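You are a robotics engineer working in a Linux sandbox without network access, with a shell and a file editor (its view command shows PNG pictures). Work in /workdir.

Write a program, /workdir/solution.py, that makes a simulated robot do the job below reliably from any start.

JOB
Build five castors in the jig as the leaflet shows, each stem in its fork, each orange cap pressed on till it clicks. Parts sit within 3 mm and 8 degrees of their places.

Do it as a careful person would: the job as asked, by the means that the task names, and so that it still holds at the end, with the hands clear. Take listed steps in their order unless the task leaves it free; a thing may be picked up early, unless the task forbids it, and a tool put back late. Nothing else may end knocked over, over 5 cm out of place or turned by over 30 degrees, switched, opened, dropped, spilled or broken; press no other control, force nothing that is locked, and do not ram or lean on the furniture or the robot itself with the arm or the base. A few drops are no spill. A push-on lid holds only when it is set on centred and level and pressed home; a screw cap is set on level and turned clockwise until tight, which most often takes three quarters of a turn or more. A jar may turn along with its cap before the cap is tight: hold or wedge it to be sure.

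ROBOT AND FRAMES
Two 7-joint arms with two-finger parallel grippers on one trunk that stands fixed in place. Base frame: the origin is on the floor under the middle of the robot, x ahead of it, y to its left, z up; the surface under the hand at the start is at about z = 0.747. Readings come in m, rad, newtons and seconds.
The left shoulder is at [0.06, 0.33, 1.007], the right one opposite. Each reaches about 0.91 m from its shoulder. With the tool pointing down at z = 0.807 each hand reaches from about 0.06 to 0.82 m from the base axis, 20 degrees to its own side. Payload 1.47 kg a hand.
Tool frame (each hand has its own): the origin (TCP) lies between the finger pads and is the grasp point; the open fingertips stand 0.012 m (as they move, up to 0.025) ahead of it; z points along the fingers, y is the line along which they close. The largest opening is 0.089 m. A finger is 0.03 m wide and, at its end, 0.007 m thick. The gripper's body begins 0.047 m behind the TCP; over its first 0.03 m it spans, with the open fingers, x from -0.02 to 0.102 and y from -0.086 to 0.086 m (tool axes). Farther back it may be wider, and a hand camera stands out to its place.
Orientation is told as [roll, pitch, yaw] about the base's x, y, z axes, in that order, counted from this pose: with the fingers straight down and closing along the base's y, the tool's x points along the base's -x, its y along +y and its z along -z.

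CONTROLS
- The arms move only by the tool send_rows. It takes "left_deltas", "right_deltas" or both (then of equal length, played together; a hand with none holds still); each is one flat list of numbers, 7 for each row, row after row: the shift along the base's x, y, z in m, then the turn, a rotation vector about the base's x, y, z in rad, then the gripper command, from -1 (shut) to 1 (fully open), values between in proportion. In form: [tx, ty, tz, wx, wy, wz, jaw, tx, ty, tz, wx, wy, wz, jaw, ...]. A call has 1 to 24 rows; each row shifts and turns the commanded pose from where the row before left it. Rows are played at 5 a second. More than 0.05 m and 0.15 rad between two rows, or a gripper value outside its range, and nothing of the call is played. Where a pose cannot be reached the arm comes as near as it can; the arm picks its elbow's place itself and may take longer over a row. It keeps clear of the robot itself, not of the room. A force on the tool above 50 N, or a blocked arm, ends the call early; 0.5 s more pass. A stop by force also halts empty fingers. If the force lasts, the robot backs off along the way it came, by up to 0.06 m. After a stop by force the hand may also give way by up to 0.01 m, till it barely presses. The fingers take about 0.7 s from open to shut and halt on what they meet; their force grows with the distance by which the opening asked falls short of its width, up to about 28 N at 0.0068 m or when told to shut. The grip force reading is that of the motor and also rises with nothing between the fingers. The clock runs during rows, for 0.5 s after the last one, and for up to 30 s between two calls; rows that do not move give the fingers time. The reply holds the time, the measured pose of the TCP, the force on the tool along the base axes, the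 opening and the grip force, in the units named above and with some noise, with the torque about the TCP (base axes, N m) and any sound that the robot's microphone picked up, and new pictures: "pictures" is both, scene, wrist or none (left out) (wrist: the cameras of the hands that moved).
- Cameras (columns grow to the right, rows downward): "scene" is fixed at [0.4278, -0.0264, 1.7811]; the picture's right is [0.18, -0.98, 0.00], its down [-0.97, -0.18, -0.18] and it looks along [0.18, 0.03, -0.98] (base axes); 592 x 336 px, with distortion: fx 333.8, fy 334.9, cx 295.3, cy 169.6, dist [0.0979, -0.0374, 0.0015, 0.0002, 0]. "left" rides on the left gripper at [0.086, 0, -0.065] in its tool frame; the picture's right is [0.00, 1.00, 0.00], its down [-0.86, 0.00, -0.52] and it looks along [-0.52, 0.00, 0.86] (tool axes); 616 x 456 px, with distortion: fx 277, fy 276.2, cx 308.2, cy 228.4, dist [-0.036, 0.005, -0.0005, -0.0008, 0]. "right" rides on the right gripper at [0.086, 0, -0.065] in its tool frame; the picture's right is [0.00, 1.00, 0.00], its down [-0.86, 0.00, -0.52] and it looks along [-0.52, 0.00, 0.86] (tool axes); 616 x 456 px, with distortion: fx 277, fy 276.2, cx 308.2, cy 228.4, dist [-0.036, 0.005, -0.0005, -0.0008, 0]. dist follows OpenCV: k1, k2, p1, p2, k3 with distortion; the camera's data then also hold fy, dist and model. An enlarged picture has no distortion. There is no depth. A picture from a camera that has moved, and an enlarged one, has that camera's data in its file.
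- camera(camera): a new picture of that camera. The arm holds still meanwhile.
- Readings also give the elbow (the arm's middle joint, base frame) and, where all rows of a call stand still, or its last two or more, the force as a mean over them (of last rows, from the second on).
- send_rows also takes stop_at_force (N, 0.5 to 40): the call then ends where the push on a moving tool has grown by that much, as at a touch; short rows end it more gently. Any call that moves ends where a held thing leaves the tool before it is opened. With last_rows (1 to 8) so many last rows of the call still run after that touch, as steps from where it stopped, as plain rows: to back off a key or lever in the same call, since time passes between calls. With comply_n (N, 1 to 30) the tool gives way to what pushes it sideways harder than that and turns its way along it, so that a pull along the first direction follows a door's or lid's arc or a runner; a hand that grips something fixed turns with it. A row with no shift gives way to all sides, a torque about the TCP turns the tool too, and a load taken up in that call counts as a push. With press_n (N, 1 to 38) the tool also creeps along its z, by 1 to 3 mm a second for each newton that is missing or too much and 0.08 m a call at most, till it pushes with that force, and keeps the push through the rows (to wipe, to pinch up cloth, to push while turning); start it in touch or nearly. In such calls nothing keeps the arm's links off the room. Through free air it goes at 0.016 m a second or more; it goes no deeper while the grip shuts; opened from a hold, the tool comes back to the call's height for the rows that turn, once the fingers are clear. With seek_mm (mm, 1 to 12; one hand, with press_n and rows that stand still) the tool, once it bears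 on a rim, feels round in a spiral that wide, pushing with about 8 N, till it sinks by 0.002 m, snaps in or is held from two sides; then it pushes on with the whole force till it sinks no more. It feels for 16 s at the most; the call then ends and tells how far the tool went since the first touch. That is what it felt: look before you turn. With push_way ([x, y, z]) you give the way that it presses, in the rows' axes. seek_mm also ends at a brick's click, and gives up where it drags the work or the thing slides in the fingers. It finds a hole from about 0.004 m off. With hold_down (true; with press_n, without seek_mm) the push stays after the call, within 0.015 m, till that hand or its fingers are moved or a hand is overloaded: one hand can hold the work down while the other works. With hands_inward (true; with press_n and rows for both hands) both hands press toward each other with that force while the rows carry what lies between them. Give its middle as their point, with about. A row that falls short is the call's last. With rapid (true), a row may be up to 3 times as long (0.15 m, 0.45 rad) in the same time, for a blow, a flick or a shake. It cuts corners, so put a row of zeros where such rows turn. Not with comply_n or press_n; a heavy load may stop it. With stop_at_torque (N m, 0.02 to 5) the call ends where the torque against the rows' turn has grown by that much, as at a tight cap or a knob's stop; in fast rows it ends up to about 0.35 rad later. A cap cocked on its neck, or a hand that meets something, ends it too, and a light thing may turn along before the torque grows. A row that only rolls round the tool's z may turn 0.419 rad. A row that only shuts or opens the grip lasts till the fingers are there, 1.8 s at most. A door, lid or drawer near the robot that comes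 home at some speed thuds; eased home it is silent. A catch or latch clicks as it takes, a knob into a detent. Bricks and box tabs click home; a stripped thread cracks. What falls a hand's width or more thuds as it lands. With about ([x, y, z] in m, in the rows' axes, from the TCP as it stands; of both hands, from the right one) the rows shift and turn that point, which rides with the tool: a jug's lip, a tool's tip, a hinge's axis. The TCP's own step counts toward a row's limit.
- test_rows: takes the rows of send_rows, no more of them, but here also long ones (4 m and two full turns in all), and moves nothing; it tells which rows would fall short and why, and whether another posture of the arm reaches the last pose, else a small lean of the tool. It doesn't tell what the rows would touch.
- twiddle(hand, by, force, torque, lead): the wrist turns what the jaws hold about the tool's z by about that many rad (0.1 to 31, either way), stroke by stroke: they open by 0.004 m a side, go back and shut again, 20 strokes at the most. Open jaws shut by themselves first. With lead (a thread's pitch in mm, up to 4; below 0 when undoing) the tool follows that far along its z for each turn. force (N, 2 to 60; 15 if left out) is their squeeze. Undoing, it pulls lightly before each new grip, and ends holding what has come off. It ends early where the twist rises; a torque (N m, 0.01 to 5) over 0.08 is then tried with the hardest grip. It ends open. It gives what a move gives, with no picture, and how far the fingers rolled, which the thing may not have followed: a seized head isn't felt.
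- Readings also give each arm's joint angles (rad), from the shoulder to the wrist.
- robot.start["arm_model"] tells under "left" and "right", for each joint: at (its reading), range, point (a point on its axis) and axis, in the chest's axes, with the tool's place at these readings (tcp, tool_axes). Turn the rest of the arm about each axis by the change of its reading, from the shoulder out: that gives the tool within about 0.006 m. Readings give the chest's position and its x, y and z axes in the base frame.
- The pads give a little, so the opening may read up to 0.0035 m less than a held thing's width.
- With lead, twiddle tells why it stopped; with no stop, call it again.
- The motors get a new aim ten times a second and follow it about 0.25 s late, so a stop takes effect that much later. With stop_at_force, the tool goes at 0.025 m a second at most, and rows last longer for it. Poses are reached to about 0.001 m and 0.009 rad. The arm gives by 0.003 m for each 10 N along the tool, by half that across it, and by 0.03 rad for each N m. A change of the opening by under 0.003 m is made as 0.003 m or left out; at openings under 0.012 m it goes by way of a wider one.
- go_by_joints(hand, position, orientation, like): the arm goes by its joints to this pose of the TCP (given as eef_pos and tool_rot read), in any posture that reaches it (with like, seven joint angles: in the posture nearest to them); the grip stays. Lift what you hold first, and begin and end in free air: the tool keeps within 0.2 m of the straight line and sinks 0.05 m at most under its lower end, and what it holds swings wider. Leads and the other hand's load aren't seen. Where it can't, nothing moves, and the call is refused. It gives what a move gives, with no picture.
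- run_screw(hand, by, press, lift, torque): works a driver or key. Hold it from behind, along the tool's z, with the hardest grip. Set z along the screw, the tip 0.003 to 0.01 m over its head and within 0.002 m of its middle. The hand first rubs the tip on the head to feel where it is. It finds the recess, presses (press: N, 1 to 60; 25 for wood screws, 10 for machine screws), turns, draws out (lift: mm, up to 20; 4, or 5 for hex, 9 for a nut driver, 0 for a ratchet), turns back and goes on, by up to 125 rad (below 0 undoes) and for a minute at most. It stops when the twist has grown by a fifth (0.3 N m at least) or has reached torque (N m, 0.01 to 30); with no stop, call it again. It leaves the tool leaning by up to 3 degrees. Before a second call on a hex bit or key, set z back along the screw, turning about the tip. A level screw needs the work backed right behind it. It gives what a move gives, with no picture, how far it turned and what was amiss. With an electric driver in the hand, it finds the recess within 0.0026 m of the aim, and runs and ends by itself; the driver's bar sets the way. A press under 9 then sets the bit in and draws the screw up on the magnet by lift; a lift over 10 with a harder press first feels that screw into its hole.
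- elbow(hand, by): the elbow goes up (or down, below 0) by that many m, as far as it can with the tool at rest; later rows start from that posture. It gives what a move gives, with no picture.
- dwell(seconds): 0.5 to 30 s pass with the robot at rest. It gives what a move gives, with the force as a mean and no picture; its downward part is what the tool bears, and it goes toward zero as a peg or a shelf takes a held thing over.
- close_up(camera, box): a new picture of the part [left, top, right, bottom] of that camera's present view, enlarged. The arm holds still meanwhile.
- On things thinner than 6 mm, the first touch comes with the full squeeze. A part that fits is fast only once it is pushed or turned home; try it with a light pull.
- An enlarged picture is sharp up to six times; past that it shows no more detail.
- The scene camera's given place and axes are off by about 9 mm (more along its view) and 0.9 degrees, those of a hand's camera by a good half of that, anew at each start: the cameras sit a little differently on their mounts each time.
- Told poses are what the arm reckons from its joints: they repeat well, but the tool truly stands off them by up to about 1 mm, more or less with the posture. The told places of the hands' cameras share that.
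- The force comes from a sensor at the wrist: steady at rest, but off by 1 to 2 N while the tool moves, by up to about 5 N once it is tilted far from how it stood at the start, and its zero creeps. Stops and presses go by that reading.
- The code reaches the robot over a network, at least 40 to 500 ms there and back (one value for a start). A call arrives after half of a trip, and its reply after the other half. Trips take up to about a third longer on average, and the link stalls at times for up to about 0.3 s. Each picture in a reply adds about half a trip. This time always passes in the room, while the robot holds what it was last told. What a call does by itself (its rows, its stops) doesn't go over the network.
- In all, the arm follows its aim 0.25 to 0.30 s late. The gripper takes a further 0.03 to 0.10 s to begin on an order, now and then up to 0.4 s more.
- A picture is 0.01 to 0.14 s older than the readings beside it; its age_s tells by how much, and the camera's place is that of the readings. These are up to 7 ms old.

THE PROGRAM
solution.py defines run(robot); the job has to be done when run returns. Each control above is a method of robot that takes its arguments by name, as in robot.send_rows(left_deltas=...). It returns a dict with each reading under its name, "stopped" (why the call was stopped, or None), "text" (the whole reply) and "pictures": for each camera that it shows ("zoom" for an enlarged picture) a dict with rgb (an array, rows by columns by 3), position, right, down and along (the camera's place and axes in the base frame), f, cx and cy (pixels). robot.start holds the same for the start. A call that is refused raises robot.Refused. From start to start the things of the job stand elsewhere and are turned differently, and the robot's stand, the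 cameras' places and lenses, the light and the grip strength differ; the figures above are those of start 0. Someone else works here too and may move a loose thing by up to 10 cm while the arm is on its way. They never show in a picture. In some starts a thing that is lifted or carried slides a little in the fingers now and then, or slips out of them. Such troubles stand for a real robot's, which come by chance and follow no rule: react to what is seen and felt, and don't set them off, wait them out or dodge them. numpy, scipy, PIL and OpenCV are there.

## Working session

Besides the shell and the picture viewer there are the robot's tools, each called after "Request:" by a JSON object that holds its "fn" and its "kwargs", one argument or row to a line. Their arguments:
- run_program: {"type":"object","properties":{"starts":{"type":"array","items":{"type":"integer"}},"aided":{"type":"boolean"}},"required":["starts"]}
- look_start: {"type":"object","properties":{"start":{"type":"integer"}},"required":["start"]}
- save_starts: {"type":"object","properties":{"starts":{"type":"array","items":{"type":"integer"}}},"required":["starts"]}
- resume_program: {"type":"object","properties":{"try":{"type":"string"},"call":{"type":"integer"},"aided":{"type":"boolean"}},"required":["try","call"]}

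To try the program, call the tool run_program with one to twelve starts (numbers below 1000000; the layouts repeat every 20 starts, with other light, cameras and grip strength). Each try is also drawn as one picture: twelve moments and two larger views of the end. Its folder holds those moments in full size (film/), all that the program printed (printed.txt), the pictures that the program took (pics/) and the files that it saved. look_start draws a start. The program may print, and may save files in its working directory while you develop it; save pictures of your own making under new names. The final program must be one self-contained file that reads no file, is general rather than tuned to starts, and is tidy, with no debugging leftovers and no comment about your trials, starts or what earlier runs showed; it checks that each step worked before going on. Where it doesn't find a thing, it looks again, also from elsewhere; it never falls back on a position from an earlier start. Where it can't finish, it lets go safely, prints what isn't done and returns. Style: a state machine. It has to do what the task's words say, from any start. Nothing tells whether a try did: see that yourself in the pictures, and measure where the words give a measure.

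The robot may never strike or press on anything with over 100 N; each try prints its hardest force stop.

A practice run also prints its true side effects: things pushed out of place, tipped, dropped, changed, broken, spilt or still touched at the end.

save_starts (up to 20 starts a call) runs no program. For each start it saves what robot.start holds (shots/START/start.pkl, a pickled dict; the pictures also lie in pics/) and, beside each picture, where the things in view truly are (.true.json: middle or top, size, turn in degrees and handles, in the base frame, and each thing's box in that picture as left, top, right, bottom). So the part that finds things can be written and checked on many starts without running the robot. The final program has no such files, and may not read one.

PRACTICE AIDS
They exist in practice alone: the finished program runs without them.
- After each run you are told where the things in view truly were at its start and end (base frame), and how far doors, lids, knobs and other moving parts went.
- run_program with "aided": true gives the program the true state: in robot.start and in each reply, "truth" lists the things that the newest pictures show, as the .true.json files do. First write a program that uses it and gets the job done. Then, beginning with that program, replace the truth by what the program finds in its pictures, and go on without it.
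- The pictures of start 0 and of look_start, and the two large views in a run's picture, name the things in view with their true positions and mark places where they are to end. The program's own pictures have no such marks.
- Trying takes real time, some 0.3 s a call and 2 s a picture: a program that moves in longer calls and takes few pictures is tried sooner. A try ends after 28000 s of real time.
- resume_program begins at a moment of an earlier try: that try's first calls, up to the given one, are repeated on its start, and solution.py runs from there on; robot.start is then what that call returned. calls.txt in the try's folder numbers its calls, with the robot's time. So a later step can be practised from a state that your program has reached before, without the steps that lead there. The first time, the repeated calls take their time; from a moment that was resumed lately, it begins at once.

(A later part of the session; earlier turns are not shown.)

```bash
cd /workdir && sed -n 280,530p dev/p6_job.py
```

```text
        seats = {arm: sorted(self.open_seats, key=lambda seat: arm.side * self.jig(RINGS[seat])[1]) for arm in arms}
        for arm in arms:
            for seat in seats[arm]:
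                placing = partial(placing_effort, arm, self.seated(seat, kind), obstacles)
                yield arm, seat, best_grip(arm, part, kind.grips, obstacles, placing)
        for arm in arms:
            grips = kind.grips + kind.rescue_grips
            yield arm, seats[arm][0], best_grip(arm, part, grips, obstacles, partial(rescue_effort, kind))
        for arm in arms:
            yield arm, seats[arm][0], best_grip(arm, part, tight_grips(part), obstacles, lambda grip: 0)

    def search(self):
        point, way, least = self.unsearched.pop(0)
        view = self.survey(point, way)
        spots = blobs(view, self.wanted, point, 0.16, self.level, self.figures() * (self.wanted is not CAP), least)
        spots = [spot for spot in spots if np.all(np.abs(self.jig.inverse()(spot)[:2]) < STATION)]
        spots += [ring for ring in self.jig(RINGS[self.open_seats]) if distance(ring, point) < 0.05]
        known = [part.pose.p for part in self.loose if part.kind is self.wanted]
        known += [self.jig(ring) for seat, ring in enumerate(RINGS) if self.wanted is CAP and seat not in self.open_seats]
        self.suspects = [spot for spot in spots if all(distance(spot, other) > 0.02 for other in known + self.cleared)]
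        return State.CHOOSE

    def inspect(self):
        """Looks at a spot from four sides for the missing part, however it may lie."""
        kind, spot = self.wanted, self.suspects.pop(0)
        self.cleared.append(spot)
        views, arm = self.look_at(spot, 0.2, 4), self.arm
        others = self.parts()
        found = locate(views, kind, spot, arm.jig, others)
        found += [settle(views, kind, self.seated(seat, kind).pose, arm.jig, others)
                  for seat in self.open_seats if distance(self.jig(RINGS[seat]), spot) < 0.05]
        found = [part for part in found
                 if part.likely and all(np.linalg.norm(other.pose.p - part.pose.p) > 0.009 for other in others)]
        if found:
            self.part = max(found, key=lambda part: part.support)
            self.seat = self.seat_of(self.part)
            if self.seat is not None:
                return State.PRESS if kind is CAP else self.completed()
            self.note(self.part)
        return State.CHOOSE

    def approach(self):
        """Hovers over the part and takes its exact pose from two pictures."""
        arm, part = self.arm, self.part
        arm.opening = self.hold.opening
        hover = self.above(part.pose @ self.hold.tool)
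        aside = max((hover.stepped(y=way) for way in (-0.05, 0.05)),
                    key=lambda tool: (arm.reaches(tool), -distance(tool.p, arm.tool.p)))
        views = []
        for tool in (aside, hover):
            arrived = self.travel(tool)
            views.append(arm.look())
        if not arrived:
            self.note_snag(part.pose @ self.hold.tool)
            return self.setback('the hand did not get there', part.pose.p)
        seen = examine(views, part, arm.jig, self.parts(but=part))
        if not seen.likely:
            return self.setback('it is not where it was', part.pose.p, look_closely=seen.support > 0.4)
        part.pose = seen.pose
        if effort(arm, part.pose @ self.hold.tool, self.hold.opening, self.obstacles(part)) < math.inf:
            return State.GRIP
        self.setbacks += 1
        return State.GRIP if self.plan(part) and self.arm is arm else State.CHOOSE

    def grip(self):
        arm, part = self.arm, self.part
        pick = part.pose @ self.hold.tool
        near = pick.stepped(z=-0.02)
        arm.opening = self.hold.opening
        if not arm.is_at(self.above(pick)):
            self.travel(near)
        arm.move(self.above(near), near, pick, step=0.005, stop_at_force=TOUCH)
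        if np.linalg.norm(arm.tool.p - pick.p) > (0.0025 if part.kind is CAP else 0.004):
            self.note_snag(arm.tool)
            return self.setback('something is in the way', part.pose.p, look_closely=True)
        if not arm.shut_on(self.hold):
            arm.set_fingers(self.hold.opening)
            self.note_snag(arm.tool)
            return self.setback('it is not between the fingers', part.pose.p, look_closely=True)
        self.forget(part)
        self.snags = []
        self.note_hold(part.pose)
        arm.move(arm.tool.raised(0.02), step=0.01)
        return State.CARRY if self.hold in part.kind.grips else State.HAND_OVER

    def note_hold(self, pose):
        """Notes how the fingers have taken the part, which lay at the pose before they shut."""
        kind, view = self.part.kind, self.arm.look_between_fingers()
        ways = [shift(pose.R[:, 0], 0.002), shift(pose.R[:, 1], 0.002)] + swivel(kind, pose, 0.1)
        self.held = view.tool.inverse() @ fit([view], kind.shape, pose, ways, widths=(10, 6, 4, 3)).pose
        self.first_sight = track(view, kind, self.held)
        self.attempts = 0

    def hand_over(self):
        """Turns a part the right way up by passing it to the other hand."""
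        giver, kind = self.arm, self.part.kind
        taker = self.arms[giver is self.arms[0]]
        grip = self.hold.slant > FALLS_RIGHT and taking_over(kind, self.held, self.hold.width)
        if not grip:
            return State.PUT_DOWN
        point = self.jig(MEETING_POINT)
        self.travel(giver.waiting_pose(point))
        taker.set_fingers(grip.opening)
        poses = [meeting(giver, self.held, grip, point).moved(spin([0, 1, 0], roll)) for roll in MEETING_ROLLS]
        pose = None
        if any(giver.holds(self.hold) and giver.face_other_hand(pose @ self.held.inverse())
               and taker.face_other_hand((pose @ grip.tool).stepped(x=-0.05, z=-0.06)) for pose in poses):
            pose = self.take(taker, grip)
        if not (giver.holds(self.hold) or pose):
            taker.take_posture(taker.resting_pose())
            return self.lost()
        leaver, keeper = (giver, taker) if pose else (taker, giver)
        leaver.set_fingers(self.hold.opening if pose else grip.opening)
        leaver.move(leaver.tool.stepped(z=-0.08), step=0.02)
        leaver.take_posture(leaver.resting_pose())
        if pose:
            self.arm, self.hold = taker, grip
            self.note_hold(pose)
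        keeper.take_posture(keeper.resting_pose())
        return State.CARRY if pose else State.PUT_DOWN

    def take(self, taker, grip):
        """Grips the part that the other hand holds out, and gives its pose if that worked."""
        kind, pose = self.part.kind, self.arm.tool @ self.held
        views = [taker.look()]
        taker.move((pose @ grip.tool).stepped(z=-0.04), step=0.02, settle=2)
        views.append(taker.look())
        seen = fit(views, kind.shape, pose, any_way(kind, pose, 0.002, 0.002 if kind is CAP else 0.05))
        pose = seen.pose if seen.support > 0.5 else pose
        taker.move((pose @ grip.tool).stepped(z=-0.03), step=0.01, settle=1)
        taker.move(pose @ grip.tool, step=0.003, stop_at_force=3)
        for _ in range(3):
            if taker.shut_on(grip):
                return pose
            if taker.gap < grip.width:
                break
            taker.set_fingers(grip.opening)
            taker.move(taker.tool.stepped(z=-0.0012), settle=1)
        return None

    def put_down(self):
        """Lays the part on the free table, as upright as the hand can hold it, to take it anew."""
        arm, opening, obstacles = self.arm, self.hold.opening + 0.01, self.obstacles(self.part)
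        spot = max((self.jig(spot * [1, -arm.side, 1]) for spot in FREE_SPOTS),
                   key=lambda spot: min(distance(obstacles, spot).min(), 0.09))
        axes = righting(self.part.kind, self.held, self.hold.width)
        tools = [Pose.level(spot, yaw) @ Pose(-axes @ self.held.p, axes) for yaw in ALL_YAWS]
        tool = min((tool.raised(self.level - self.lowest(tool)) for tool in tools),
                   key=lambda tool: effort(arm, tool, opening, obstacles) - 3 * min(arm.stretch(tool), 0.58))
        if arm.holds(self.hold) and (self.travel(tool) or not arm.stopped):
            arm.move(arm.tool.raised(self.level - 0.02 - self.lowest(arm.tool)), step=0.005, stop_at_force=3)
        if not arm.holds(self.hold):
            return self.lost()
        arm.move(arm.tool.raised(0.002))
        arm.set_fingers(opening)
        spot = (arm.tool @ self.held).p
        arm.move(arm.tool.stepped(z=-0.04), step=0.01)
        return self.setback('laid down, to be taken anew', spot, look_closely=True)

    def carry(self):
        """Brings the part over its castor, and sees how it sits in the fingers and where the ring is."""
        arm, kind = self.arm, self.part.kind
        goal = self.seated(self.seat, kind)
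        cost, tool = best_placing(arm, goal, self.held, self.hold.opening, self.obstacles(self.part))
        arrived = arm.holds(self.hold) and cost < math.inf and self.attempts < 2 and self.travel(tool)
        if not arm.holds(self.hold):
            return self.lost()
        if not arrived:
            return State.PUT_DOWN
        self.attempts += 1
        view, before = arm.look_between_fingers(), self.first_sight
        now = track(view, kind, before.pose)
        if now.support < 0.8 * before.support:
            anew = track(view, kind, before.pose, search=True)
            now = anew if anew.support > now.support + 0.08 else now
        corners = [view.project(view.tool(part.points)) for part in (before, now)]
        if np.linalg.norm(corners[0] - corners[1], axis=1).mean() > 3:
            self.held, self.first_sight = now.pose @ before.pose.inverse() @ self.held, now
        carried = arm.tool @ self.held
        screens = [(kind.shape, carried)] + [part.figure for part in self.stack(self.seat)]
        ring = fit([arm.look()], RING_SHAPE, goal.pose.raised(-kind.seated), on_plane(0.0005), screens).pose
        self.place = Pose.level(ring.p + UP * kind.seated, carried.yaw if kind.round else ring.yaw) @ self.held.inverse()
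        return State.INSERT

    def insert(self):
        """Lowers the part till it bears, and feels for the way on if that comes too early."""
        arm, kind, place = self.arm, self.part.kind, self.place
        entry = place.raised(kind.travel + 0.004)
        over = place.raised(max(arm.tool.p[2], entry.p[2]) - place.p[2])
        arm.clicked = False
        if arm.move(over, entry, step=0.005, settle=1, stop_at_force=TOUCH):
            arm.move(entry, place.raised(-0.006), step=0.0025, stop_at_force=TOUCH)
        for slack, feeling in ((0.002, {'comply_n': 1}), (0.003, {'comply_n': 1}), (0.0035, {'seek_mm': 2})):
            stuck = slack < arm.tool.p[2] - place.p[2] < kind.travel + 0.003
            if stuck and arm.holds(self.hold) and not (kind is CAP and arm.clicked):
                arm.send([STILL] * 3, press_n=7, push_way=[0, 0, -1], **feeling)
        if not arm.holds(self.hold):
            return self.lost()
        if -0.005 < arm.tool.p[2] - place.p[2] < 0.004:
            return State.RELEASE
        arm.move(self.above(arm.tool), step=0.01)
        return State.CARRY

    def release(self):
        arm, kind = self.arm, self.part.kind
        arm.set_fingers(self.hold.opening)
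        self.held = None
        self.travel(arm.tool)
        if kind is CAP and arm.clicked:
            return self.completed()
        goal = self.seated(self.seat, kind).pose
        if not settle([arm.look()], kind, goal, arm.jig, self.parts()).likely:
            return self.setback('it does not seem to sit right', goal.p, look_closely=True)
        return State.PRESS if kind is CAP else self.completed()

    def press(self):
        """Presses the cap home with the shut fingertips, harder each time, till it clicks."""
        arm = self.arm
        goal = self.seated(self.seat, CAP).pose
        top = Pose(goal.p + UP * (0.005 + fingertip(0)), tool_axes(arm.bearing(goal.p) + arm.roll(arm.tool), 0))
        arm.clicked = False
        self.travel(top)
        arm.set_fingers(0)
        arm.move(top.raised(0.005), step=0.005, stop_at_force=TOUCH)
        for force in (20, 30, 40):
            arm.move(top.raised(-0.022), step=0.0015, stop_at_force=force)
            if arm.clicked:
                return self.completed()
        if self.seat in self.silent:
            print(f'Not done: the cap of castor {self.seat + 1} is on, but has not clicked')
            return self.completed()
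        self.silent.append(self.seat)
        return self.setback('it has not clicked', goal.p, look_closely=True)

    def finish(self):
        if self.jig:
            self.travel(self.arm.resting_pose())
        for seat, count in enumerate(self.built):
            if count < len(LEAFLET):
                print(f'Not done: castor {seat + 1} lacks its', ', '.join(kind.name for kind in LEAFLET[count:]))
        return State.DONE


def run(robot):
    Job(robot).run()
```

```bash
cd /workdir && cat dev/p2_vision.py; cat dev/t40.py dev/t44.py dev/t46.py dev/both.sh dev/cases.py; ls /tmp/*.pkl
```

```text
# ---------------------------------------------------------------------------
# Seeing
# ---------------------------------------------------------------------------

class View:
    """One picture; that of a hand camera comes with the pose of the tool that carried it."""

    def __init__(self, picture, tool=None, gap=0.0, mount=np.zeros(6)):
        self.tool, self.gap = tool, gap
        axes = np.array([picture['right'], picture['down'], picture['along']], float).T
        self.told = Pose(np.array(picture['position'], float), Rotation.from_matrix(axes).as_matrix())
        self.focal = np.array([picture['f'], picture.get('fy', picture['f'])])
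        self.centre = np.array([picture['cx'], picture['cy']])
        self.dist = np.array(picture.get('dist', np.zeros(5)), float)
        self.remount(mount)
        rgb = cv2.GaussianBlur(np.asarray(picture['rgb'], np.float32), (0, 0), 0.6) + 6
        r, g, b = cv2.split(rgb)
        self.channels = np.stack([(r + g + b) / 3, (b - r) / (b + r), 2 * (r - g) / (r + g + 200)])

    def remount(self, mount):
        self.camera = self.told @ Pose(mount[:3], turn(mount[3:]))

    def project(self, points):
        q = (points - self.camera.p) @ self.camera.R
        x, y = np.moveaxis(q[..., :2] / np.maximum(q[..., 2:], 0.005), -1, 0)
        k1, k2, p1, p2, k3 = self.dist
        rr = np.minimum(x * x + y * y, 4)
        gain = 1 + rr * (k1 + rr * (k2 + rr * k3))
        u = x * gain + 2 * p1 * x * y + p2 * (rr + 2 * x * x)
        v = y * gain + 2 * p2 * x * y + p1 * (rr + 2 * y * y)
        return np.stack([u, v], -1) * self.focal + self.centre

    def values(self, channel, pixels):
        index = np.broadcast_to(channel, pixels.shape[:-1])
        return ndimage.map_coordinates(self.channels, [index, pixels[..., 1], pixels[..., 0]],
                                       order=1, mode='nearest')

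    def shows(self, points, margin=6):
        """Which points lie in the picture and are not behind the gripper."""
        pixels = self.project(points)
        size = np.array(self.channels.shape[:0:-1])
        clear = ((pixels > margin) & (pixels < size - margin)).all(-1)
        if self.tool is None:
            return clear
        to_tool = self.tool.inverse()
        eye = to_tool(self.camera.p)
        way = to_tool(points) - eye + 1e-9
        for low, high in gripper_boxes(self.gap)[2:]:
            ta, tb = (low - eye) / way, (high - eye) / way
            enter, leave = np.minimum(ta, tb).max(-1), np.maximum(ta, tb).min(-1)
            clear &= (enter > leave) | (enter > 1.15) | (leave < 0)
        return clear

    def plan(self, channel, low, high, z, step, screens=()):
        """The picture laid out on the level plane at z, and where it shows that plane."""
        x, y = np.meshgrid(np.arange(low[0], high[0], step), np.arange(low[1], high[1], step), indexing='ij')
        points = np.stack([x, y, np.full_like(x, z)], -1)
        pixels, shown = self.project(points), self.shows(points)
        for polygon in silhouettes(self, screens):
            shown &= ~inside(polygon, pixels, 3.0)
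        return self.values(channel, pixels), shown


def hull_of(pixels):
    return cv2.convexHull(pixels.astype(np.float32), returnPoints=False)[:, 0]


def sides_of(polygon):
    """Length and outward normal of each side of a convex polygon."""
    side = np.roll(polygon, -1, 0) - polygon
    length = np.linalg.norm(side, axis=1) + 1e-9
    normal = np.stack([side[:, 1], -side[:, 0]], 1) / length[:, None]
    return length, normal * np.sign(np.sum((polygon - polygon.mean(0)) * normal))


def inside(polygon, pixels, margin):
    normal = sides_of(polygon)[1]
    return (pixels @ normal.T - (polygon * normal).sum(1) < margin).all(-1)


def silhouettes(view, things):
    """The polygons that things, given as (shape, pose), cover in the picture."""
    pixels = [view.project(pose(o.points)) for shape, pose in things for o in shape if o.face is None]
    return [p[hull_of(p)] for p in pixels]


class Edges:
    """Points along the edges that a shape should show in a view."""

    def __init__(self, view, shape, pose, screens=(), spacing=3.0):
        self.view = view
        eye = pose.inverse()(view.camera.p)
        drawn = [o for o in shape if o.face is None or o.face @ (eye - o.points[0]) > 0.02]
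        pixels = [view.project(pose(o.points)) for o in drawn]
        hulls = [hull_of(p) for p in pixels]
        solids = {k: pixels[k][hulls[k]] for k, o in enumerate(drawn) if o.face is None}
        covered = silhouettes(view, screens)
        columns, self.screened = [], 0
        for k, outline in enumerate(drawn):
            corners = outline.points[hulls[k]]
            length, normal = sides_of(pixels[k][hulls[k]])
            run = np.r_[0, np.cumsum(length)]
            at = np.linspace(0, run[-1], int(np.clip(run[-1] / spacing, 12, 150)), endpoint=False)
            side = np.searchsorted(run, at, 'right') - 1
            share = ((at - run[side]) / length[side])[:, None]
            points = corners[side] * (1 - share) + np.roll(corners, -1, 0)[side] * share
            spots = view.project(pose(points))
            keep = view.shows(pose(points))
            for j, polygon in solids.items():
                if j != k and (drawn[j] is AXLE or (outline.face is None and outline is not AXLE)):
                    keep &= ~inside(polygon, spots, 1.0)
            for j, other in enumerate(drawn):
                if j != k and outline.hole and other.hole:
                    keep &= inside(pixels[j][hulls[j]], spots, 0.0)
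            due = keep.sum()
            for polygon in covered:
                keep &= ~inside(polygon, spots, 3.0)
            count = keep.sum()
            self.screened += due - count
            columns.append((points[keep], normal[side][keep], np.full(count, outline.channel),
                            np.full(count, outline.sign), np.full(count, k)))
        self.points, self.normals, self.channel, self.sign, self.outline = map(np.concatenate, zip(*columns))

    def contrast(self, pixels, reach):
        """The step across each edge, in the sense expected, and its strength, 1 being a clear edge.
        A change of tint adds to the strength, as it tells a thing from a shadow."""
        extra = (slice(None),) + (None,) * (pixels.ndim - 2)
        offset, channel, sign = self.normals[extra] * reach, self.channel[extra], self.sign[extra]
        inner, outer = self.view.values(channel, pixels - offset), self.view.values(channel, pixels + offset)
        step = np.where(sign == 0, np.abs(inner - outer), sign * (inner - outer))
        tint = np.abs(self.view.values(BLUE, pixels - offset) - self.view.values(BLUE, pixels + offset)) * (step > 0)
        return step, np.where(channel == GREY, step / (0.12 * np.maximum(inner + outer, 1)) + tint / 0.1, step / 0.1)

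    def match(self, pose, twists, reach):
        """How well the picture agrees with the shape when it is moved by each twist (0 to 1)."""
        points = np.einsum('kij,nj->nki', turn(twists[:, 3:]), self.points @ pose.R.T) + pose.p + twists[:, :3]
        weight = np.where(self.sign == 0, 0.4, 1.0)
        return weight @ np.tanh(self.contrast(self.view.project(points), reach)[1] / 3) / max(weight.sum(), 8)

    def snap(self, pose, width):
        """Finds the true edge within width pixels of each point."""
        steps = np.arange(-width - 0.5, width + 0.6, 0.5)
        pixels = self.view.project(pose(self.points))
        step, strength = self.contrast(pixels[:, None] + steps[:, None] * self.normals[:, None], 1.0)
        peak = (step[:, 1:-1] >= step[:, :-2]) & (step[:, 1:-1] >= step[:, 2:])
        merit = peak * np.minimum(strength[:, 1:-1], 2.5) * np.exp(-0.5 * (steps[1:-1] / width) ** 2)
        best, row = np.argmax(merit, 1) + 1, np.arange(len(pixels))
        before, top, after = (step[row, best + k] for k in (-1, 0, 1))
        self.offset = steps[best] + 0.25 * (before - after) / np.minimum(before - 2 * top + after, -1e-9)
        self.offset = np.clip(self.offset, -width - 1, width + 1)
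        self.target = pixels + self.offset[:, None] * self.normals
        self.found = merit[row, best - 1] > 0.25
        self.weight = self.found * np.minimum(strength[row, best], 1) * np.where(self.sign == 0, 0.6, 1)
        return self

    def misfit(self, pose):
        return self.weight * ((self.view.project(pose(self.points)) - self.target) * self.normals).sum(1)


@dataclass
class Fit:
    pose: Pose
    support: float


def fit(views, shape, pose, freedom, screens=(), widths=(5, 3, 2, 2)):
    """Moves the shape along the twists in freedom, each as long as the pose may
    well be off, till its edges lie on those of the pictures."""
    start, freedom = pose, np.array(freedom, float)
    amount = np.zeros(len(freedom))
    for width in widths:
        edges = [Edges(view, shape, pose, screens).snap(pose, width) for view in views]

        def misfit(x):
            trial = start.moved(x @ freedom)
            return np.concatenate([e.misfit(trial) for e in edges] + [0.3 * x])

        amount = least_squares(misfit, amount, loss='cauchy', f_scale=width / 5, max_nfev=12).x
        pose = start.moved(amount @ freedom)
    edges = [Edges(view, shape, pose, screens).snap(pose, widths[-1]) for view in views]
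    good = np.concatenate([e.found & (np.abs(e.offset) < 0.6 * widths[-1]) for e in edges])
    weight = np.concatenate([np.where(e.sign == 0, 0.4, 1.0) for e in edges])
    return Fit(pose, float(weight @ good / max(weight.sum() + 0.3 * sum(e.screened for e in edges), 15)))


def scan(view, shape, pose, freedom, counts, screens=(), reach=2.5):
    """The best of a grid of poses that spans each twist of freedom both ways, and its match."""
    axes = np.meshgrid(*(np.linspace(-1, 1, n) for n in counts), indexing='ij')
    twists = np.stack([a.ravel() for a in axes], 1) @ np.array(freedom, float)
    match = Edges(view, shape, pose, screens, spacing=2 * reach).match(pose, twists, reach)
    return pose.moved(twists[np.argmax(match)]), float(match.max())


def wander(views, shape, pose, freedom, screens=()):
    """Closes in on the best pose by trying ever smaller random twists, and gives its match."""
    random = np.random.default_rng(0)
    for spread, reach in ((1, 5), (1, 4), (0.6, 4), (0.5, 3), (0.3, 3), (0.2, 2)):
        twists = random.normal(0, spread, (300, len(freedom))) @ np.array(freedom)
        twists[0] = 0
        match = np.mean([Edges(view, shape, pose, screens, spacing=7).match(pose, twists, reach) for view in views], 0)
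        pose = pose.moved(twists[np.argsort(match)[-4:]].mean(0))
    return pose, float(match.max())


def shift(way, length):
    return np.r_[np.asarray(way) * length, 0, 0, 0]


def spin(axis, angle):
    return np.r_[0, 0, 0, np.asarray(axis) * angle]


def on_plane(length):
    return [shift([1, 0, 0], length), shift([0, 1, 0], length)]


def in_space(length):
    return on_plane(length) + [shift(UP, length)]
"""locate against the truth: t40.py 0|1 [patch.py]"""
from jobat import *
import util
if len(sys.argv)>2 and sys.argv[2]!='-': exec(open(sys.argv[2]).read(),util.__dict__); locate=util.locate
S=pickle.load(open('/tmp/cases.pkl','rb')); T=[]
for k,x in enumerate(S):
    if k%2!=int(sys.argv[1]): continue
    if len(sys.argv)>3 and x['kind'][0] not in sys.argv[3]: continue
    e=x['e']; V=[mk(d,e['mount']) for d in x['ds']]; jig=Pose(*e['jig']); kind=KN[x['kind']]; t=x['t']; spot=e['cleared'][-1]
    V=[v for i,v in enumerate(V) if all(np.linalg.norm(v.camera.p-o.camera.p)>0.01 for o in V[:i])]
    known=[Part(KN[n],Pose(p,R)) for n,p,R in x['before']['loose'] if distance(p,t['centre'])>0.03]
    known+=[Part(K,jig@Pose.level(RINGS[i]+UP*K.seated)) for i,c in enumerate(e['built']) for K in LEAFLET[:c]]
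    taken=np.reshape([p.pose.p for p in known],(-1,3))
    t0=time.time(); f=locate(V,kind,spot,jig,known); f.sort(key=lambda p:-p.support); T.append(time.time()-t0)
    if not f: print(x['run'][-2:],x['n'],kind.name[0],'NONE'); continue
    b=f[0]; d=abs(np.degrees(b.pose.tilt)-t['tilt']); d=min(d,abs(180-np.degrees(b.pose.tilt)-t['tilt'])) if kind is PLAIN_WHEEL else d
    ok=d<7 and b.likely
    print('%s:%d%s t%d>%d s%.2f x%d%s'%(x['run'][-2:],x['n'],kind.name[0],t['tilt'],np.degrees(b.pose.tilt),b.support,sum(p.support>b.support-0.04 for p in f),'' if ok else ' MISS'),end=' | ',flush=True)
print('\nmean time %.1f'%np.mean(T))
"""best support where nothing is missing"""
from cases import *
S=[x for x in pickle.load(open('/tmp/set19.pkl','rb')) if x['state']=='inspect' and x['e']['wanted']=='body']
seen=set(); out=[]
for x in S:
    spot=x['e']['cleared'][-1]; key=(x['run'],tuple(np.round(spot[:2]/0.03)))
    if key in seen or any(t['tilt']>4 and distance(t['centre'],spot)<0.06 for t in x['ds'][0]['truth']): continue
    seen.add(key); out.append(x)
for k,x in enumerate(out[:44]):
    if k%2!=int(sys.argv[1]): continue
    x['kind']='body'; x['t']=dict(centre=[9,9,9]); V,kind,spot,jig,known,taken=case(x)
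    f=[p for p in locate(V,kind,spot,jig,known) if all(np.linalg.norm(o.pose.p-p.pose.p)>0.009 for o in known)]
    b=max(f,key=lambda p:p.support,default=None)
    print(name(x),'%.2f'%b.support if b else '-',(b.pose.p*1e3).round() if b and b.support>0.45 else '',end=' | ',flush=True)
"""plans for the recorded fallen parts"""
from cases import *
T=truths(); C=pickle.load(open('/tmp/cases.pkl','rb')); jobs=[]
if sys.argv[1]=='0':
    for k in LEAFLET:
        G=k.grips+k.rescue_grips; print(k,len(k.surface),'plain grips that do not bite:',sum(not k.bites(g) for g in k.grips),sum(not k.bites(g) for g in k.rescue_grips),'of',len(G))
for x in C:
    if name(x) in T: jobs.append((name(x),x['run'],x['before']['n'],KN[x['kind']],T[name(x)]))
jobs.append(('45 corridor','019_start45',530,CAP,Pose(np.array([.514,.026,.7575]),turn([np.pi,0,0]))))
for nm,run,n,kind,pose in jobs[int(sys.argv[1])::2]:
    s=jobat(run,n); s.use=lambda arm:setattr(s,'arm',arm); part=Part(kind,pose); s.note(part)
    if run.startswith('018'): s.built=[0]*5; 
    if not s.pegs: pass
    t=time.time(); k=0
    for k,(arm,seat,g) in enumerate(s.ways_to_take(part)):
        if g: break
    m=2*len(s.open_seats); stage='proper' if k<m else 'rescue' if k<m+2 else 'tight'
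    print(nm,'t%d'%np.degrees(pose.tilt),(stage+' w%d l%.1f r%.1f'%(g.width*1e3,g.slant,g.risk)) if g else 'NONE','%.0fs'%(time.time()-t),end=' | ',flush=True)
print()
export OMP_NUM_THREADS=1; cd /workdir/dev; f=$1; shift
python3 $f 0 "$@" > /tmp/o0.txt 2>&1 & python3 $f 1 "$@" > /tmp/o1.txt 2>&1; wait; cat /tmp/o0.txt /tmp/o1.txt
from jobat import *
import util
def case(x):
    e=x['e']; V=[mk(d,e['mount']) for d in x['ds']]; jig=Pose(*e['jig']); kind=KN[x['kind']]; t=x['t']; spot=e['cleared'][-1]
    V=[v for i,v in enumerate(V) if all(np.linalg.norm(v.camera.p-o.camera.p)>0.01 for o in V[:i])]
    known=[Part(KN[n],Pose(p,R)) for n,p,R in x['before']['loose'] if distance(p,t['centre'])>0.03]
    known+=[Part(K,jig@Pose.level(RINGS[i]+UP*K.seated)) for i,c in enumerate(e['built']) for K in LEAFLET[:c]]
    return V,kind,spot,jig,known,np.reshape([p.pose.p for p in known],(-1,3))
def name(x): return '%s:%d%s'%(x['run'][-2:],x['n'],x['kind'][0])
def off(kind,a,b):
    marks=np.array([UP,-UP])*0.025 if kind.round else points_of(kind.shape)[::7]
    d=np.linalg.norm(a(marks)-b(marks),axis=1).mean()
    return min(d,np.linalg.norm(a(marks)-b(marks[::-1]),axis=1).mean()) if kind in(PLAIN_WHEEL,CAP) else d
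def truths():
    T={}
    for f in glob.glob('/tmp/true?.pkl'): T.update(pickle.load(open(f,'rb')))
    return {k:Pose(*v) for k,v in T.items()}
/tmp/cases.pkl
/tmp/p33.pkl
/tmp/set19.pkl
/tmp/set20.pkl
/tmp/true0.pkl
/tmp/true1.pkl
```

```bash
cd /workdir && time sh dev/both.sh t40.py x2.py; cat dev/kin.py; cat dev/t31.py | head -30; cat dev/jobat.py; cat dev/util.py
```

```text
38 239 b NONE
38:276b t11>172 s0.86 x1 MISS | 39:60c t90>90 s0.80 x8 | 39:258a t90>90 s0.75 x10 | 39:292b t15>13 s0.81 x10 | 39:384b t165>164 s0.63 x9 | 40:122a t118>117 s0.83 x9 | 40:318b t164>163 s0.85 x1 | 42:60c t180>179 s0.99 x10 | 42:153c t180>180 s1.00 x10 | 42:412p t13>13 s0.92 x10 | 43:75c t124>125 s1.00 x8 | 43:190a t29>30 s0.87 x10 | 43:321b t165>165 s0.78 x8 | 46:214b t16>15 s0.67 x8 | 47:294b t15>15 s0.89 x10 | 47:347b t15>15 s0.83 x1 | 47:402b t15>15 s0.81 x1 | 47:455b t38>39 s0.51 x1 | 48:322b t28>43 s0.35 x1 MISS | 45:418p t60>59 s0.93 x10 | 46:154a t10>10 s0.88 x10 | 46:329b t15>14 s0.80 x10 | 51:65a t118>117 s0.85 x10 | 
mean time 16.8
38:262b t172>172 s0.77 x1 | 38:312b t155>153 s0.78 x6 | 39:180a t30>30 s0.92 x10 | 39:268b t76>76 s0.86 x4 | 39:344b t123>123 s0.78 x10 | 40:87a t12>12 s0.88 x10 | 40 178 b NONE
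40 360 b NONE
42:116c t180>179 s1.00 x10 | 42:320b t14>11 s0.61 x10 | 42:436p t177>0 s0.88 x10 | 43:166a t23>24 s0.91 x10 | 43:234b t31>30 s0.79 x1 | 44:192b t37>169 s0.35 x1 MISS | 46:418b t16>12 s0.53 x1 | 47:320b t15>15 s0.87 x10 | 47:374b t15>15 s0.91 x10 | 47:429b t15>15 s0.94 x10 | 48:166a t117>116 s0.84 x5 | 45:137a t118>117 s0.87 x5 | 45:825p t60>60 s0.91 x9 | 46:265b t166>166 s0.74 x10 | 50:464c t90>88 s0.97 x5 | 51:181a t14>14 s0.90 x10 | 
mean time 17.9
from util import *
S=pickle.load(open('/workdir/runs/013_start26/log.pkl','rb'))[0][2]
chest=Pose(np.array(S['chest position']),np.array(S['chest axes']).T)
def fk(h,q,pts=False):
    m=S['arm_model'][h]; T=chest; out=[]
    for a,p,ax,qq in zip(m['at'],m['point'],m['axis'],q):
        out.append(T(p)); R=turn(np.array(ax)*(qq-a)); T=T@Pose(p-R@np.array(p),R)
    t=T@Pose(np.array(m['tcp']),np.array(m['tool_axes']).T)
    return (t,out) if pts else t
def ik(h,tool,like,w=0.02):
    rg=np.array(S['arm_model'][h]['range'])
    r=least_squares(lambda q:np.r_[fk(h,q).twist_to(tool)*[10,10,10,1,1,1],w*(q-like)],np.clip(like,rg[:,0]+.01,rg[:,1]-.01),bounds=(rg[:,0],rg[:,1]))
    return r.x,np.linalg.norm(r.fun[:6])
if __name__=='__main__':
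    for h in ('right','left'):
        for q in ([0.2,0.4,0,2.0,-1.3,1.4,0],[0.2,0.4,0,2.0,1.3,1.4,0],[0,0.2,0,1.9,0,1.2,0]):
            t=fk(h,q); print(h,q,t.p,'z',t.R[:,2],'x',t.R[:,0])
    L=pickle.load(open('/workdir/runs/013_start26/log.pkl','rb'))
    for n in (24,25,26,27,28,55,56,57,58):
        kw=L[n][1]; t=Pose(np.array(kw['position']),axes_of(kw['orientation']))
        for s5 in (-1.3,1.3):
            best=min((ik(kw['hand'],t,np.array([0.2,0,0,2.0,s5,1.4,j7])) for j7 in (-2,0,2)),key=lambda r:round(r[1],2)+0.001*abs(r[0][6]))
            print(n,kw['hand'],'z',t.R[:,2].round(2),'x',t.R[:,0].round(2),best[0].round(2),round(best[1],3))
from util import *
for run in sys.argv[1:]:
    L=readlog(run); last=None
    for n,(name,kw,r) in enumerate(L):
        if name=='go_by_joints' and n>4:
            h=kw['hand']; t=Pose(np.array(kw['position']),axes_of(kw['orientation']))
            if slope(t)>0.3 or 'refused' in r:
                print(run[-2:],n,h[0],np.round(t.p*1e3).astype(int),'z',t.R[:,2].round(1),'x',t.R[:,0].round(1),np.round(last[h+'_joint angles'],1),'->',r.get('refused','')[:30] or np.round(r[h+'_joint angles'],1))
        if 'left_eef_pos' in r: last=r
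import sys; sys.path.insert(0,'/workdir/dev')
from logio import readlog
from util import *
def jobat(run, n):
    L=readlog(run)
    class R: start=L[0][2]; Refused=Exception
    s=Job(R); ev=events(run)
    for e in ev:
        if e['jig']:
            a=[a for a in s.arms if a.hand==e['hand']][0]; a.mount=e['mount']; a.jig=Pose(*e['jig'])
    e=[e for e in ev if e['n']<=n][-1]
    s.arm=[a for a in s.arms if a.hand==e['hand']][0]; s.jig=s.arm.jig; s.built=e['built']
    for a in s.arms: a.jig=a.jig or s.jig; a.read(e['r'])
    s.loose=[Part(KN[k],Pose(p,R)) for k,p,R in e.get('loose',[])]; s.pegs=[Pose(*p) for p in e.get('pegs',[])]
    return s
import sys; sys.path.insert(0,'/workdir/dev')
from logio import readlog
import sys, pickle, glob, time
sys.path.insert(0,'/workdir/dev')
from mont import mont
for _f in sorted(glob.glob('/workdir/dev/p[0-9]_*.py')): exec(compile(open(_f).read(), _f, 'exec'))
np.set_printoptions(precision=4, suppress=True, linewidth=200)
def load(run):
    out = []
    for h, r in readlog(run):
        for c, p in (r.get('pictures') or {}).items():
            if r['t'] > 0: out.append((h, c, p, r))
    return out
def mkview(d, mount):
    h,c,p,r=d
    v=View(p, Pose(np.array(r[h+'_eef_pos']), Rotation.from_euler('xyz', r[h+'_tool_rot']).as_matrix()@TOOL_DOWN), r[h+'_finger_gap'], mount); v.rgb=np.asarray(p['rgb']); v.r=r
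    return v
def overlay(v, items, half=90, k=2, at=None, screens=()):
    c=v.project(items[0][1].p if at is None else at)
    M=np.array([[k,0,k*(half-c[0])],[0,k,k*(half-c[1])]],float)
    im=cv2.warpAffine((255*(v.rgb/255.)**0.7).astype(np.uint8),M,(int(2*half*k),int(2*half*k)),flags=cv2.INTER_CUBIC)
    for shape,pose in items:
        e=Edges(v,shape,pose,screens).snap(pose,2)
        for u,g in zip(v.project(pose(e.points)),e.found&(abs(e.offset)<1.2)):
            q=M@np.r_[u,1]; cv2.circle(im,(int(round(q[0])),int(round(q[1]))),1,(0,255,0) if g else (255,0,0),-1)
    return im
def load2(run):
    """list of dicts: n, hand, pic, tool, gap, truth, t"""
    out=[]; last=None; truth=None
    for n,(name,kw,r) in enumerate(readlog(run)):
        if 'left_eef_pos' in r: last=r
        truth=r.get('truth') or truth
        if n==0: continue
        for c,p in (r.get('pictures') or {}).items():
            h=kw.get('camera',c)
            if h=='scene': continue
            out.append(dict(n=n,hand=h,zoom=c=='zoom',pic=p,r=last,truth=truth))
    return out
def mk(d,mount=np.zeros(6)):
    p=dict(d['pic']); p['rgb']=cv2.imdecode(p['rgb'],1); r=d['r']; h=d['hand']
    v=View(p,Pose(np.array(r[h+'_eef_pos']),axes_of(r[h+'_tool_rot'])),r[h+'_finger_gap'],mount); v.rgb=p['rgb']; return v
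def events(run):
    """yield (state, next, note, d) with d the newest picture"""
    L=readlog(run); D={d['n']:d for d in load2(run)}; cur=None; out=[]; last=None; truth=None
    for n,(name,kw,r) in enumerate(L):
        cur=D.get(n,cur); truth=r.get('truth') or truth
        if 'left_eef_pos' in r: last=r
        for s,nx,note in r.get('notes',[]): out.append(dict(state=s,next=nx,n=n,d=cur,r=last,truth=truth,**note))
    return out
TN={'axle wheel':'axle wheel','body':'castor body','plain wheel':'plain wheel','cap':'axle cap'}
KN={k.name:k for k in LEAFLET}
def truepose(truth,kind,near):
    ts=[t for t in truth if t['name']==TN[kind]]
    if not ts: return None,None
    def P(t):
        Q=Pose.level(t['centre'],np.radians(t['yaw']+90))
        Q.p=Q({'axle wheel':[0,0,-0.0205],'body':[-0.0205,-0.0015,0]}.get(kind,[0,0,0])); return Q
    t=min(ts,key=lambda t:np.linalg.norm(P(t).p-near))
    return (P(t),t) if np.linalg.norm(P(t).p-near)<0.03 else (None,None)
Kind.__repr__=lambda s:s.name
real	7m12.557s
user	13m42.454s
sys	0m6.308s
```

```bash
cd /workdir && time sh dev/both.sh t40.py - b
```

```text
38:239b t48>47 s0.72 x4 | 38:276b t11>172 s0.86 x10 MISS | 39:292b t15>13 s0.81 x9 | 39:384b t165>164 s0.62 x7 | 40:318b t164>163 s0.85 x2 | 43:321b t165>165 s0.78 x8 | 46:214b t16>15 s0.67 x3 | 47:294b t15>15 s0.90 x10 | 47:347b t15>15 s0.83 x7 | 47:402b t15>15 s0.82 x8 | 47:455b t38>38 s0.78 x8 | 48:322b t28>28 s0.80 x7 | 46:329b t15>14 s0.80 x8 | 
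mean time 21.1
38:262b t172>172 s0.77 x8 | 38:312b t155>153 s0.78 x7 | 39:268b t76>76 s0.86 x7 | 39:344b t123>123 s0.78 x3 | 40:178b t165>67 s0.25 x4 MISS | 40:360b t165>164 s0.88 x8 | 42:320b t14>14 s0.67 x1 | 43:234b t31>30 s0.79 x7 | 44:192b t37>37 s0.81 x10 | 46:418b t16>15 s0.70 x2 | 47:320b t15>15 s0.87 x9 | 47:374b t15>15 s0.91 x10 | 47:429b t15>15 s0.94 x10 | 46:265b t166>166 s0.74 x8 | 
mean time 21.1
real	4m56.916s
user	9m23.774s
sys	0m4.708s
```

```bash
cd /workdir/dev && OMP_NUM_THREADS=1 python3 t31.py $(cd ../runs; ls -d 01[6-9]_* 020_* ) 2>&1 | cut -c1-220 | head -70
```

```text
39 356 r [358 -17 932] z [-0.   0.9 -0.5] x [-1.   0.1  0.2] [ 0.4  0.   0.3  2.2 -0.   1.   0.6] -> it found no way there; nothing
39 357 r [370 -17 959] z [-0.2  0.9 -0.4] x [-0.8  0.1  0.6] [ 0.4  0.   0.3  2.2 -0.   1.   0.6] -> [ 1.9 -1.4 -1.5  2.6 -0.6  0.6 -1.9]
39 358 l [482  61 944] z [-0.2 -0.9 -0.4] x [-1.   0.1  0.2] [-0.2  0.  -0.1  2.   0.   1.1 -2.5] -> [-1.1  1.6  1.6  2.2 -0.6  0.9 -2.4]
40 134 r [418 -12 930] z [-0.   0.9 -0.5] x [ 0.  -0.5 -0.9] [ 0.6 -0.   0.1  2.2 -0.   1.   0.6] -> [ 0.4 -0.  -0.   2.5  1.5  0.9  0.9]
40 135 l [468  91 976] z [ 0.  -0.9 -0.5] x [-1. -0.  0.] [ 0.2  0.  -0.5  2.   0.   1.1 -2.5] -> [-0.9  1.3  1.7  1.8  2.6 -0.8  0.7]
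40 146 l [418  51 923] z [ 0.  0. -1.] x [ 0.2 -1.   0. ] [-0.9  1.2  1.7  2.1  2.6 -0.6  0.8] -> it found no way there; nothing
40 332 r [366 -23 955] z [ 0.   1.  -0.2] x [-0.7  0.1  0.7] [ 0.3 -0.1  0.4  2.   0.   1.3  0.5] -> it found no way there; nothing
40 333 r [388 -23 976] z [-0.1  1.  -0.2] x [-0.3  0.1  0.9] [ 0.3 -0.1  0.4  2.   0.   1.3  0.5] -> [ 1.9 -1.4 -1.6  2.7  0.1  0.3 -1.9]
40 334 l [463  77 905] z [-0.1 -1.  -0.2] x [-0.8 -0.   0.7] [-0.2  1.4  1.4  1.1  3.  -1.6 -0.1] -> [ 1.8 -1.7 -1.8  2.4 -0.5  0.6 -2.2]
40 373 l [460  27 977] z [-0.  -1.  -0.1] x [-0.4  0.1 -0.9] [ 0.4 -0.1  0.2  2.   0.   1.3 -0.7] -> [0.  0.1 0.1 2.4 1.6 1.3 1.1]
40 374 r [375 -77 910] z [ 0.   1.  -0.1] x [0.9 0.1 0.5] [-0.   0.  -0.3  2.   0.   1.1  2.5] -> [-1.4  0.9  1.5  2.7  1.1  0.6 -1.5]
40 385 r [418 -49 923] z [ 0.  0. -1.] x [1.  0.1 0. ] [-1.1  1.   1.5  2.5  1.2  0.4 -1.5] -> it found no way there; nothing
41 189 r [436 -20 980] z [ 0.  1. -0.] x [-0.6 -0.  -0.8] [0.3 0.  0.3 2.2 0.  1.  0.6] -> [-0.1  0.1  0.3  2.4  1.7  1.4  1.2]
41 190 l [420  77 875] z [ 0. -1. -0.] x [ 0. -0.  1.] [-0.2  0.  -0.2  2.   0.   1.1 -2.5] -> [-1.4  1.7  1.2  2.6 -0.3  0.4 -1.7]
42 91 r [418 -27 922] z [0. 1. 0.] x [-1.  0.  0.] [ 0.4 -0.   0.3  2.2 -0.   1.   0.6] -> it found no way there; nothing
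42 92 r [417 -27 922] z [ 0.  1. -0.] x [-0.9  0.   0.5] [ 0.4 -0.   0.3  2.2 -0.   1.   0.6] -> [-0.1  0.3  0.3  2.5  1.7  1.4  2.5]
42 93 l [393  81 878] z [ 0. -1.  0.] x [0.5 0.  0.9] [-0.2  0.  -0.1  2.   0.   1.1 -2.5] -> [-1.4  1.4  1.3  2.6  0.5  0.4 -1.8]
42 129 l [417  26 922] z [-0. -1. -0.] x [ 1. -0.  0.] [ 0.1 -0.   0.6  2.2  0.   1.  -0.7] -> [ 1.1  0.4 -0.9  2.5  1.9  1.8 -1.1]
42 130 r [417 -82 872] z [-0.  1. -0.] x [-0.  0.  1.] [-0.1  0.  -0.2  2.   0.   1.1  2.5] -> [-1.5  1.7  1.2  2.6 -0.3  0.4 -1.7]
42 166 r [417 -27 922] z [-0.  1.  0.] x [-1. -0.  0.] [0.1 0.  0.5 2.2 0.  1.  0.6] -> [-0.6  0.4  0.8  2.5  1.6  1.3  2. ]
42 167 l [417  81 872] z [-0. -1.  0.] x [-0.  0.  1.] [ 0.6  0.  -1.   2.   0.   1.1 -2.6] -> [-1.5  1.8  1.2  2.6 -0.3  0.4 -1.7]
43 333 r [358 -15 910] z [ 0.   1.  -0.3] x [-1.  0.  0.] [ 1.2 -0.  -0.5  2.2 -0.   1.   0.6] -> it found no way there; nothing
43 334 r [359 -15 939] z [-0.1  1.  -0.2] x [-0.9  0.   0.5] [ 1.2 -0.  -0.5  2.2 -0.   1.   0.6] -> it found no way there; nothing
43 335 r [371 -15 883] z [ 0.1  1.  -0.2] x [-0.9  0.  -0.5] [ 1.2 -0.  -0.5  2.2 -0.   1.   0.6] -> [-0.1  0.1  0.4  2.7  1.9  1.2  1.4]
43 336 l [389  82 893] z [ 0.1 -1.  -0.2] x [ 0.3 -0.2  0.9] [ 0.1  0.  -0.4  2.   0.   1.1 -2.6] -> [-1.5  1.4  1.3  2.8 -0.1  0.1 -1.4]
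49 450 r [417 -26 923] z [-0.  1.  0.] x [1. 0. 0.] [ 0.1  0.   0.6  2.2 -0.   1.   0.6] -> [ 1.1  0.4 -0.9  2.5  1.9  1.8 -1.1]
49 451 l [417  81 872] z [-0. -1.  0.] x [-0.  0.  1.] [-0.3  0.  -0.   2.   0.   1.1 -2.6] -> [-1.5  1.8  1.2  2.6 -0.3  0.4 -1.7]
45 152 l [417  14 927] z [ 0.  -0.9 -0.4] x [ 0.  -0.4  0.9] [ 0.5 -0.   0.2  2.2  0.   1.  -0.7] -> [ 2.  -0.9 -1.5  2.5  0.9  0.3 -2.1]
45 153 r [367 -96 964] z [ 0.   0.9 -0.4] x [ 1. -0. -0.] [-0.5  0.   0.1  2.  -0.   1.1  2.5] -> [ 0.6 -0.4 -0.5  2.7  1.3  1.1 -0.7]
46 279 r [375 -26 978] z [ 0.   1.  -0.1] x [ 0.4 -0.1 -0.9] [ 0.3 -0.   0.4  2.2  0.   1.   0.6] -> [ 0.3 -0.1 -0.1  2.6  1.7  1.3  0.2]
46 280 l [460  79 911] z [ 0.  -1.  -0.1] x [-0.8 -0.1  0.5] [-0.4  0.   0.   2.   0.   1.1 -2.6] -> [-1.   1.9  1.7  1.9  2.5 -0.7  1. ]
46 295 l [511 495 977] z [ 0.  0. -1.] x [-0.6 -0.8  0. ] [-0.9  1.7  1.6  2.1  2.5 -0.5  1.1] -> it found no way there; nothing
46 300 l [511 495 977] z [ 0.  0. -1.] x [-0.6 -0.8  0. ] [-0.3  1.5  1.5  1.   3.1 -1.6  0.7] -> it found no way there; nothing
46 307 l [511 495 977] z [ 0.  0. -1.] x [-0.6 -0.8  0. ] [-0.3  1.5  1.5  1.   3.1 -1.7  0.7] -> it found no way there; nothing
51 80 l [417  13 930] z [ 0.  -0.9 -0.5] x [-0.  -0.5  0.9] [ 0.4 -0.   0.2  2.2 -0.   1.  -0.7] -> [-1.2  0.6  1.7  2.5  1.   0.4 -2. ]
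51 81 r [367 -90 976] z [ 0.   0.9 -0.5] x [1. 0. 0.] [ 0.1  0.  -0.4  2.   0.   1.1  2.5] -> [ 0.5 -0.4 -0.3  2.7  1.2  1.  -0.5]
```

```bash
cd /workdir/dev && for f in t41 t42 t43 t45 t47; do echo "== $f"; cat $f.py; done
```

```text
== t41
from cases import *
if len(sys.argv)>2: exec(open(sys.argv[2]).read(),util.__dict__)
f='/tmp/true%s.pkl'%sys.argv[1]; T=pickle.load(open(f,'rb')) if glob.glob(f) else {}
for k,x in enumerate(pickle.load(open('/tmp/cases.pkl','rb'))):
    if k%2!=int(sys.argv[1]) or name(x) in T: continue
    V,kind,spot,jig,known,taken=case(x)
    b=max(util.locate(V,kind,spot,jig,known),key=lambda p:p.support,default=None)
    if b: print(name(x),'t%d>%d s%.2f'%(x['t']['tilt'],np.degrees(b.pose.tilt),b.support),(b.pose.p*1e3).round(),(np.array(x['t']['centre'])*1e3).round(),(spot*1e3).round())
    if b and b.likely: T[name(x)]=(b.pose.p,b.pose.R)
pickle.dump(T,open(f,'wb')); print(len(T))
== t42
"""rank of the first good guess"""
from cases import *
T=truths(); old=util.guesses
exec(open('x1.py').read(),util.__dict__); new=util.guesses
for k,x in enumerate(pickle.load(open('/tmp/cases.pkl','rb'))):
    if k%2!=int(sys.argv[1]) or name(x) not in T or x['kind']=='cap': continue
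    V,kind,spot,jig,known,taken=case(x); line=name(x)
    for f,w in ((old,0),(new,0.5),(new,1),(new,2)):
        util.RIMW=w; G=f(V,kind,spot,jig,taken,count=60); d=np.array([off(kind,g,T[name(x)]) for g in G])*1e3
        line+=' | %2s %4.1f'%(np.argmax(d<8) if d.min()<8 else '--',d.min())
    print(line,flush=True)
== t43
from cases import *
from PIL import Image
T=truths(); rows=[]
for x in pickle.load(open('/tmp/cases.pkl','rb')):
    if name(x) not in sys.argv[1:]: continue
    V,kind,spot,jig,known,taken=case(x); p=T[name(x)]
    rows.append(np.hstack([overlay(v,[(kind.shape,p)],half=80,k=1.9) for v in (V*2)[:4]]))
    print(name(x),fit(V,kind.shape,p,in_space(0.001)).support,fit(V,kind.shape,p,in_space(0.001),[k.figure for k in known]).support)
Image.fromarray(np.vstack(rows)).save('/tmp/a.png')
== t45
from cases import *
R={}
for run in sys.argv[2:][int(sys.argv[1])::2]:
    for e in events(run):
        if e['state']!='release' or e['kind'] not in('body','axle wheel') or e['d']['zoom']: continue
        v=mk(e['d'],e['mount']); jig=Pose(*e['jig']); goal=jig@Pose.level(RINGS[e['seat']]+UP*BODY.seated)
        wheel=Part(AXLE_WHEEL,jig@Pose.level(RINGS[e['seat']]+UP*0.008))
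        a=fit([v],BODY_SHAPE,refit([v],BODY,goal,0.002).pose,in_space(0.001)).support
        b=settle([v],BODY,goal,jig,[wheel])
        c=fit([v],BODY_SHAPE,goal,in_space(0.001),[wheel.figure]).support
        R.setdefault(e['kind'],[]).append((a,b.support,c,np.linalg.norm(b.pose.p-goal.p)*1e3))
for k in R: r=np.array(R[k]); print(k,len(r),'min',r.min(0).round(2),'mean',r.mean(0).round(2),'max',r.max(0).round(2))
== t47
"""is the survey's board test passed by all parts at the start?"""
from cases import *
for run in ('019_start44','019_start45','019_start46','019_start47','019_start48','019_start49'):
    e=[e for e in events(run) if e['state']=='calibrate'][-1]; jig=Pose(*e['jig'])
    L=np.array([jig.inverse()(p) for k,p,R in e['loose']])*1e3
    print(run,L[:,0].min().round(),L[:,0].max().round(),L[:,1].min().round(),L[:,1].max().round(),np.abs(L[:,1]).min().round())
```

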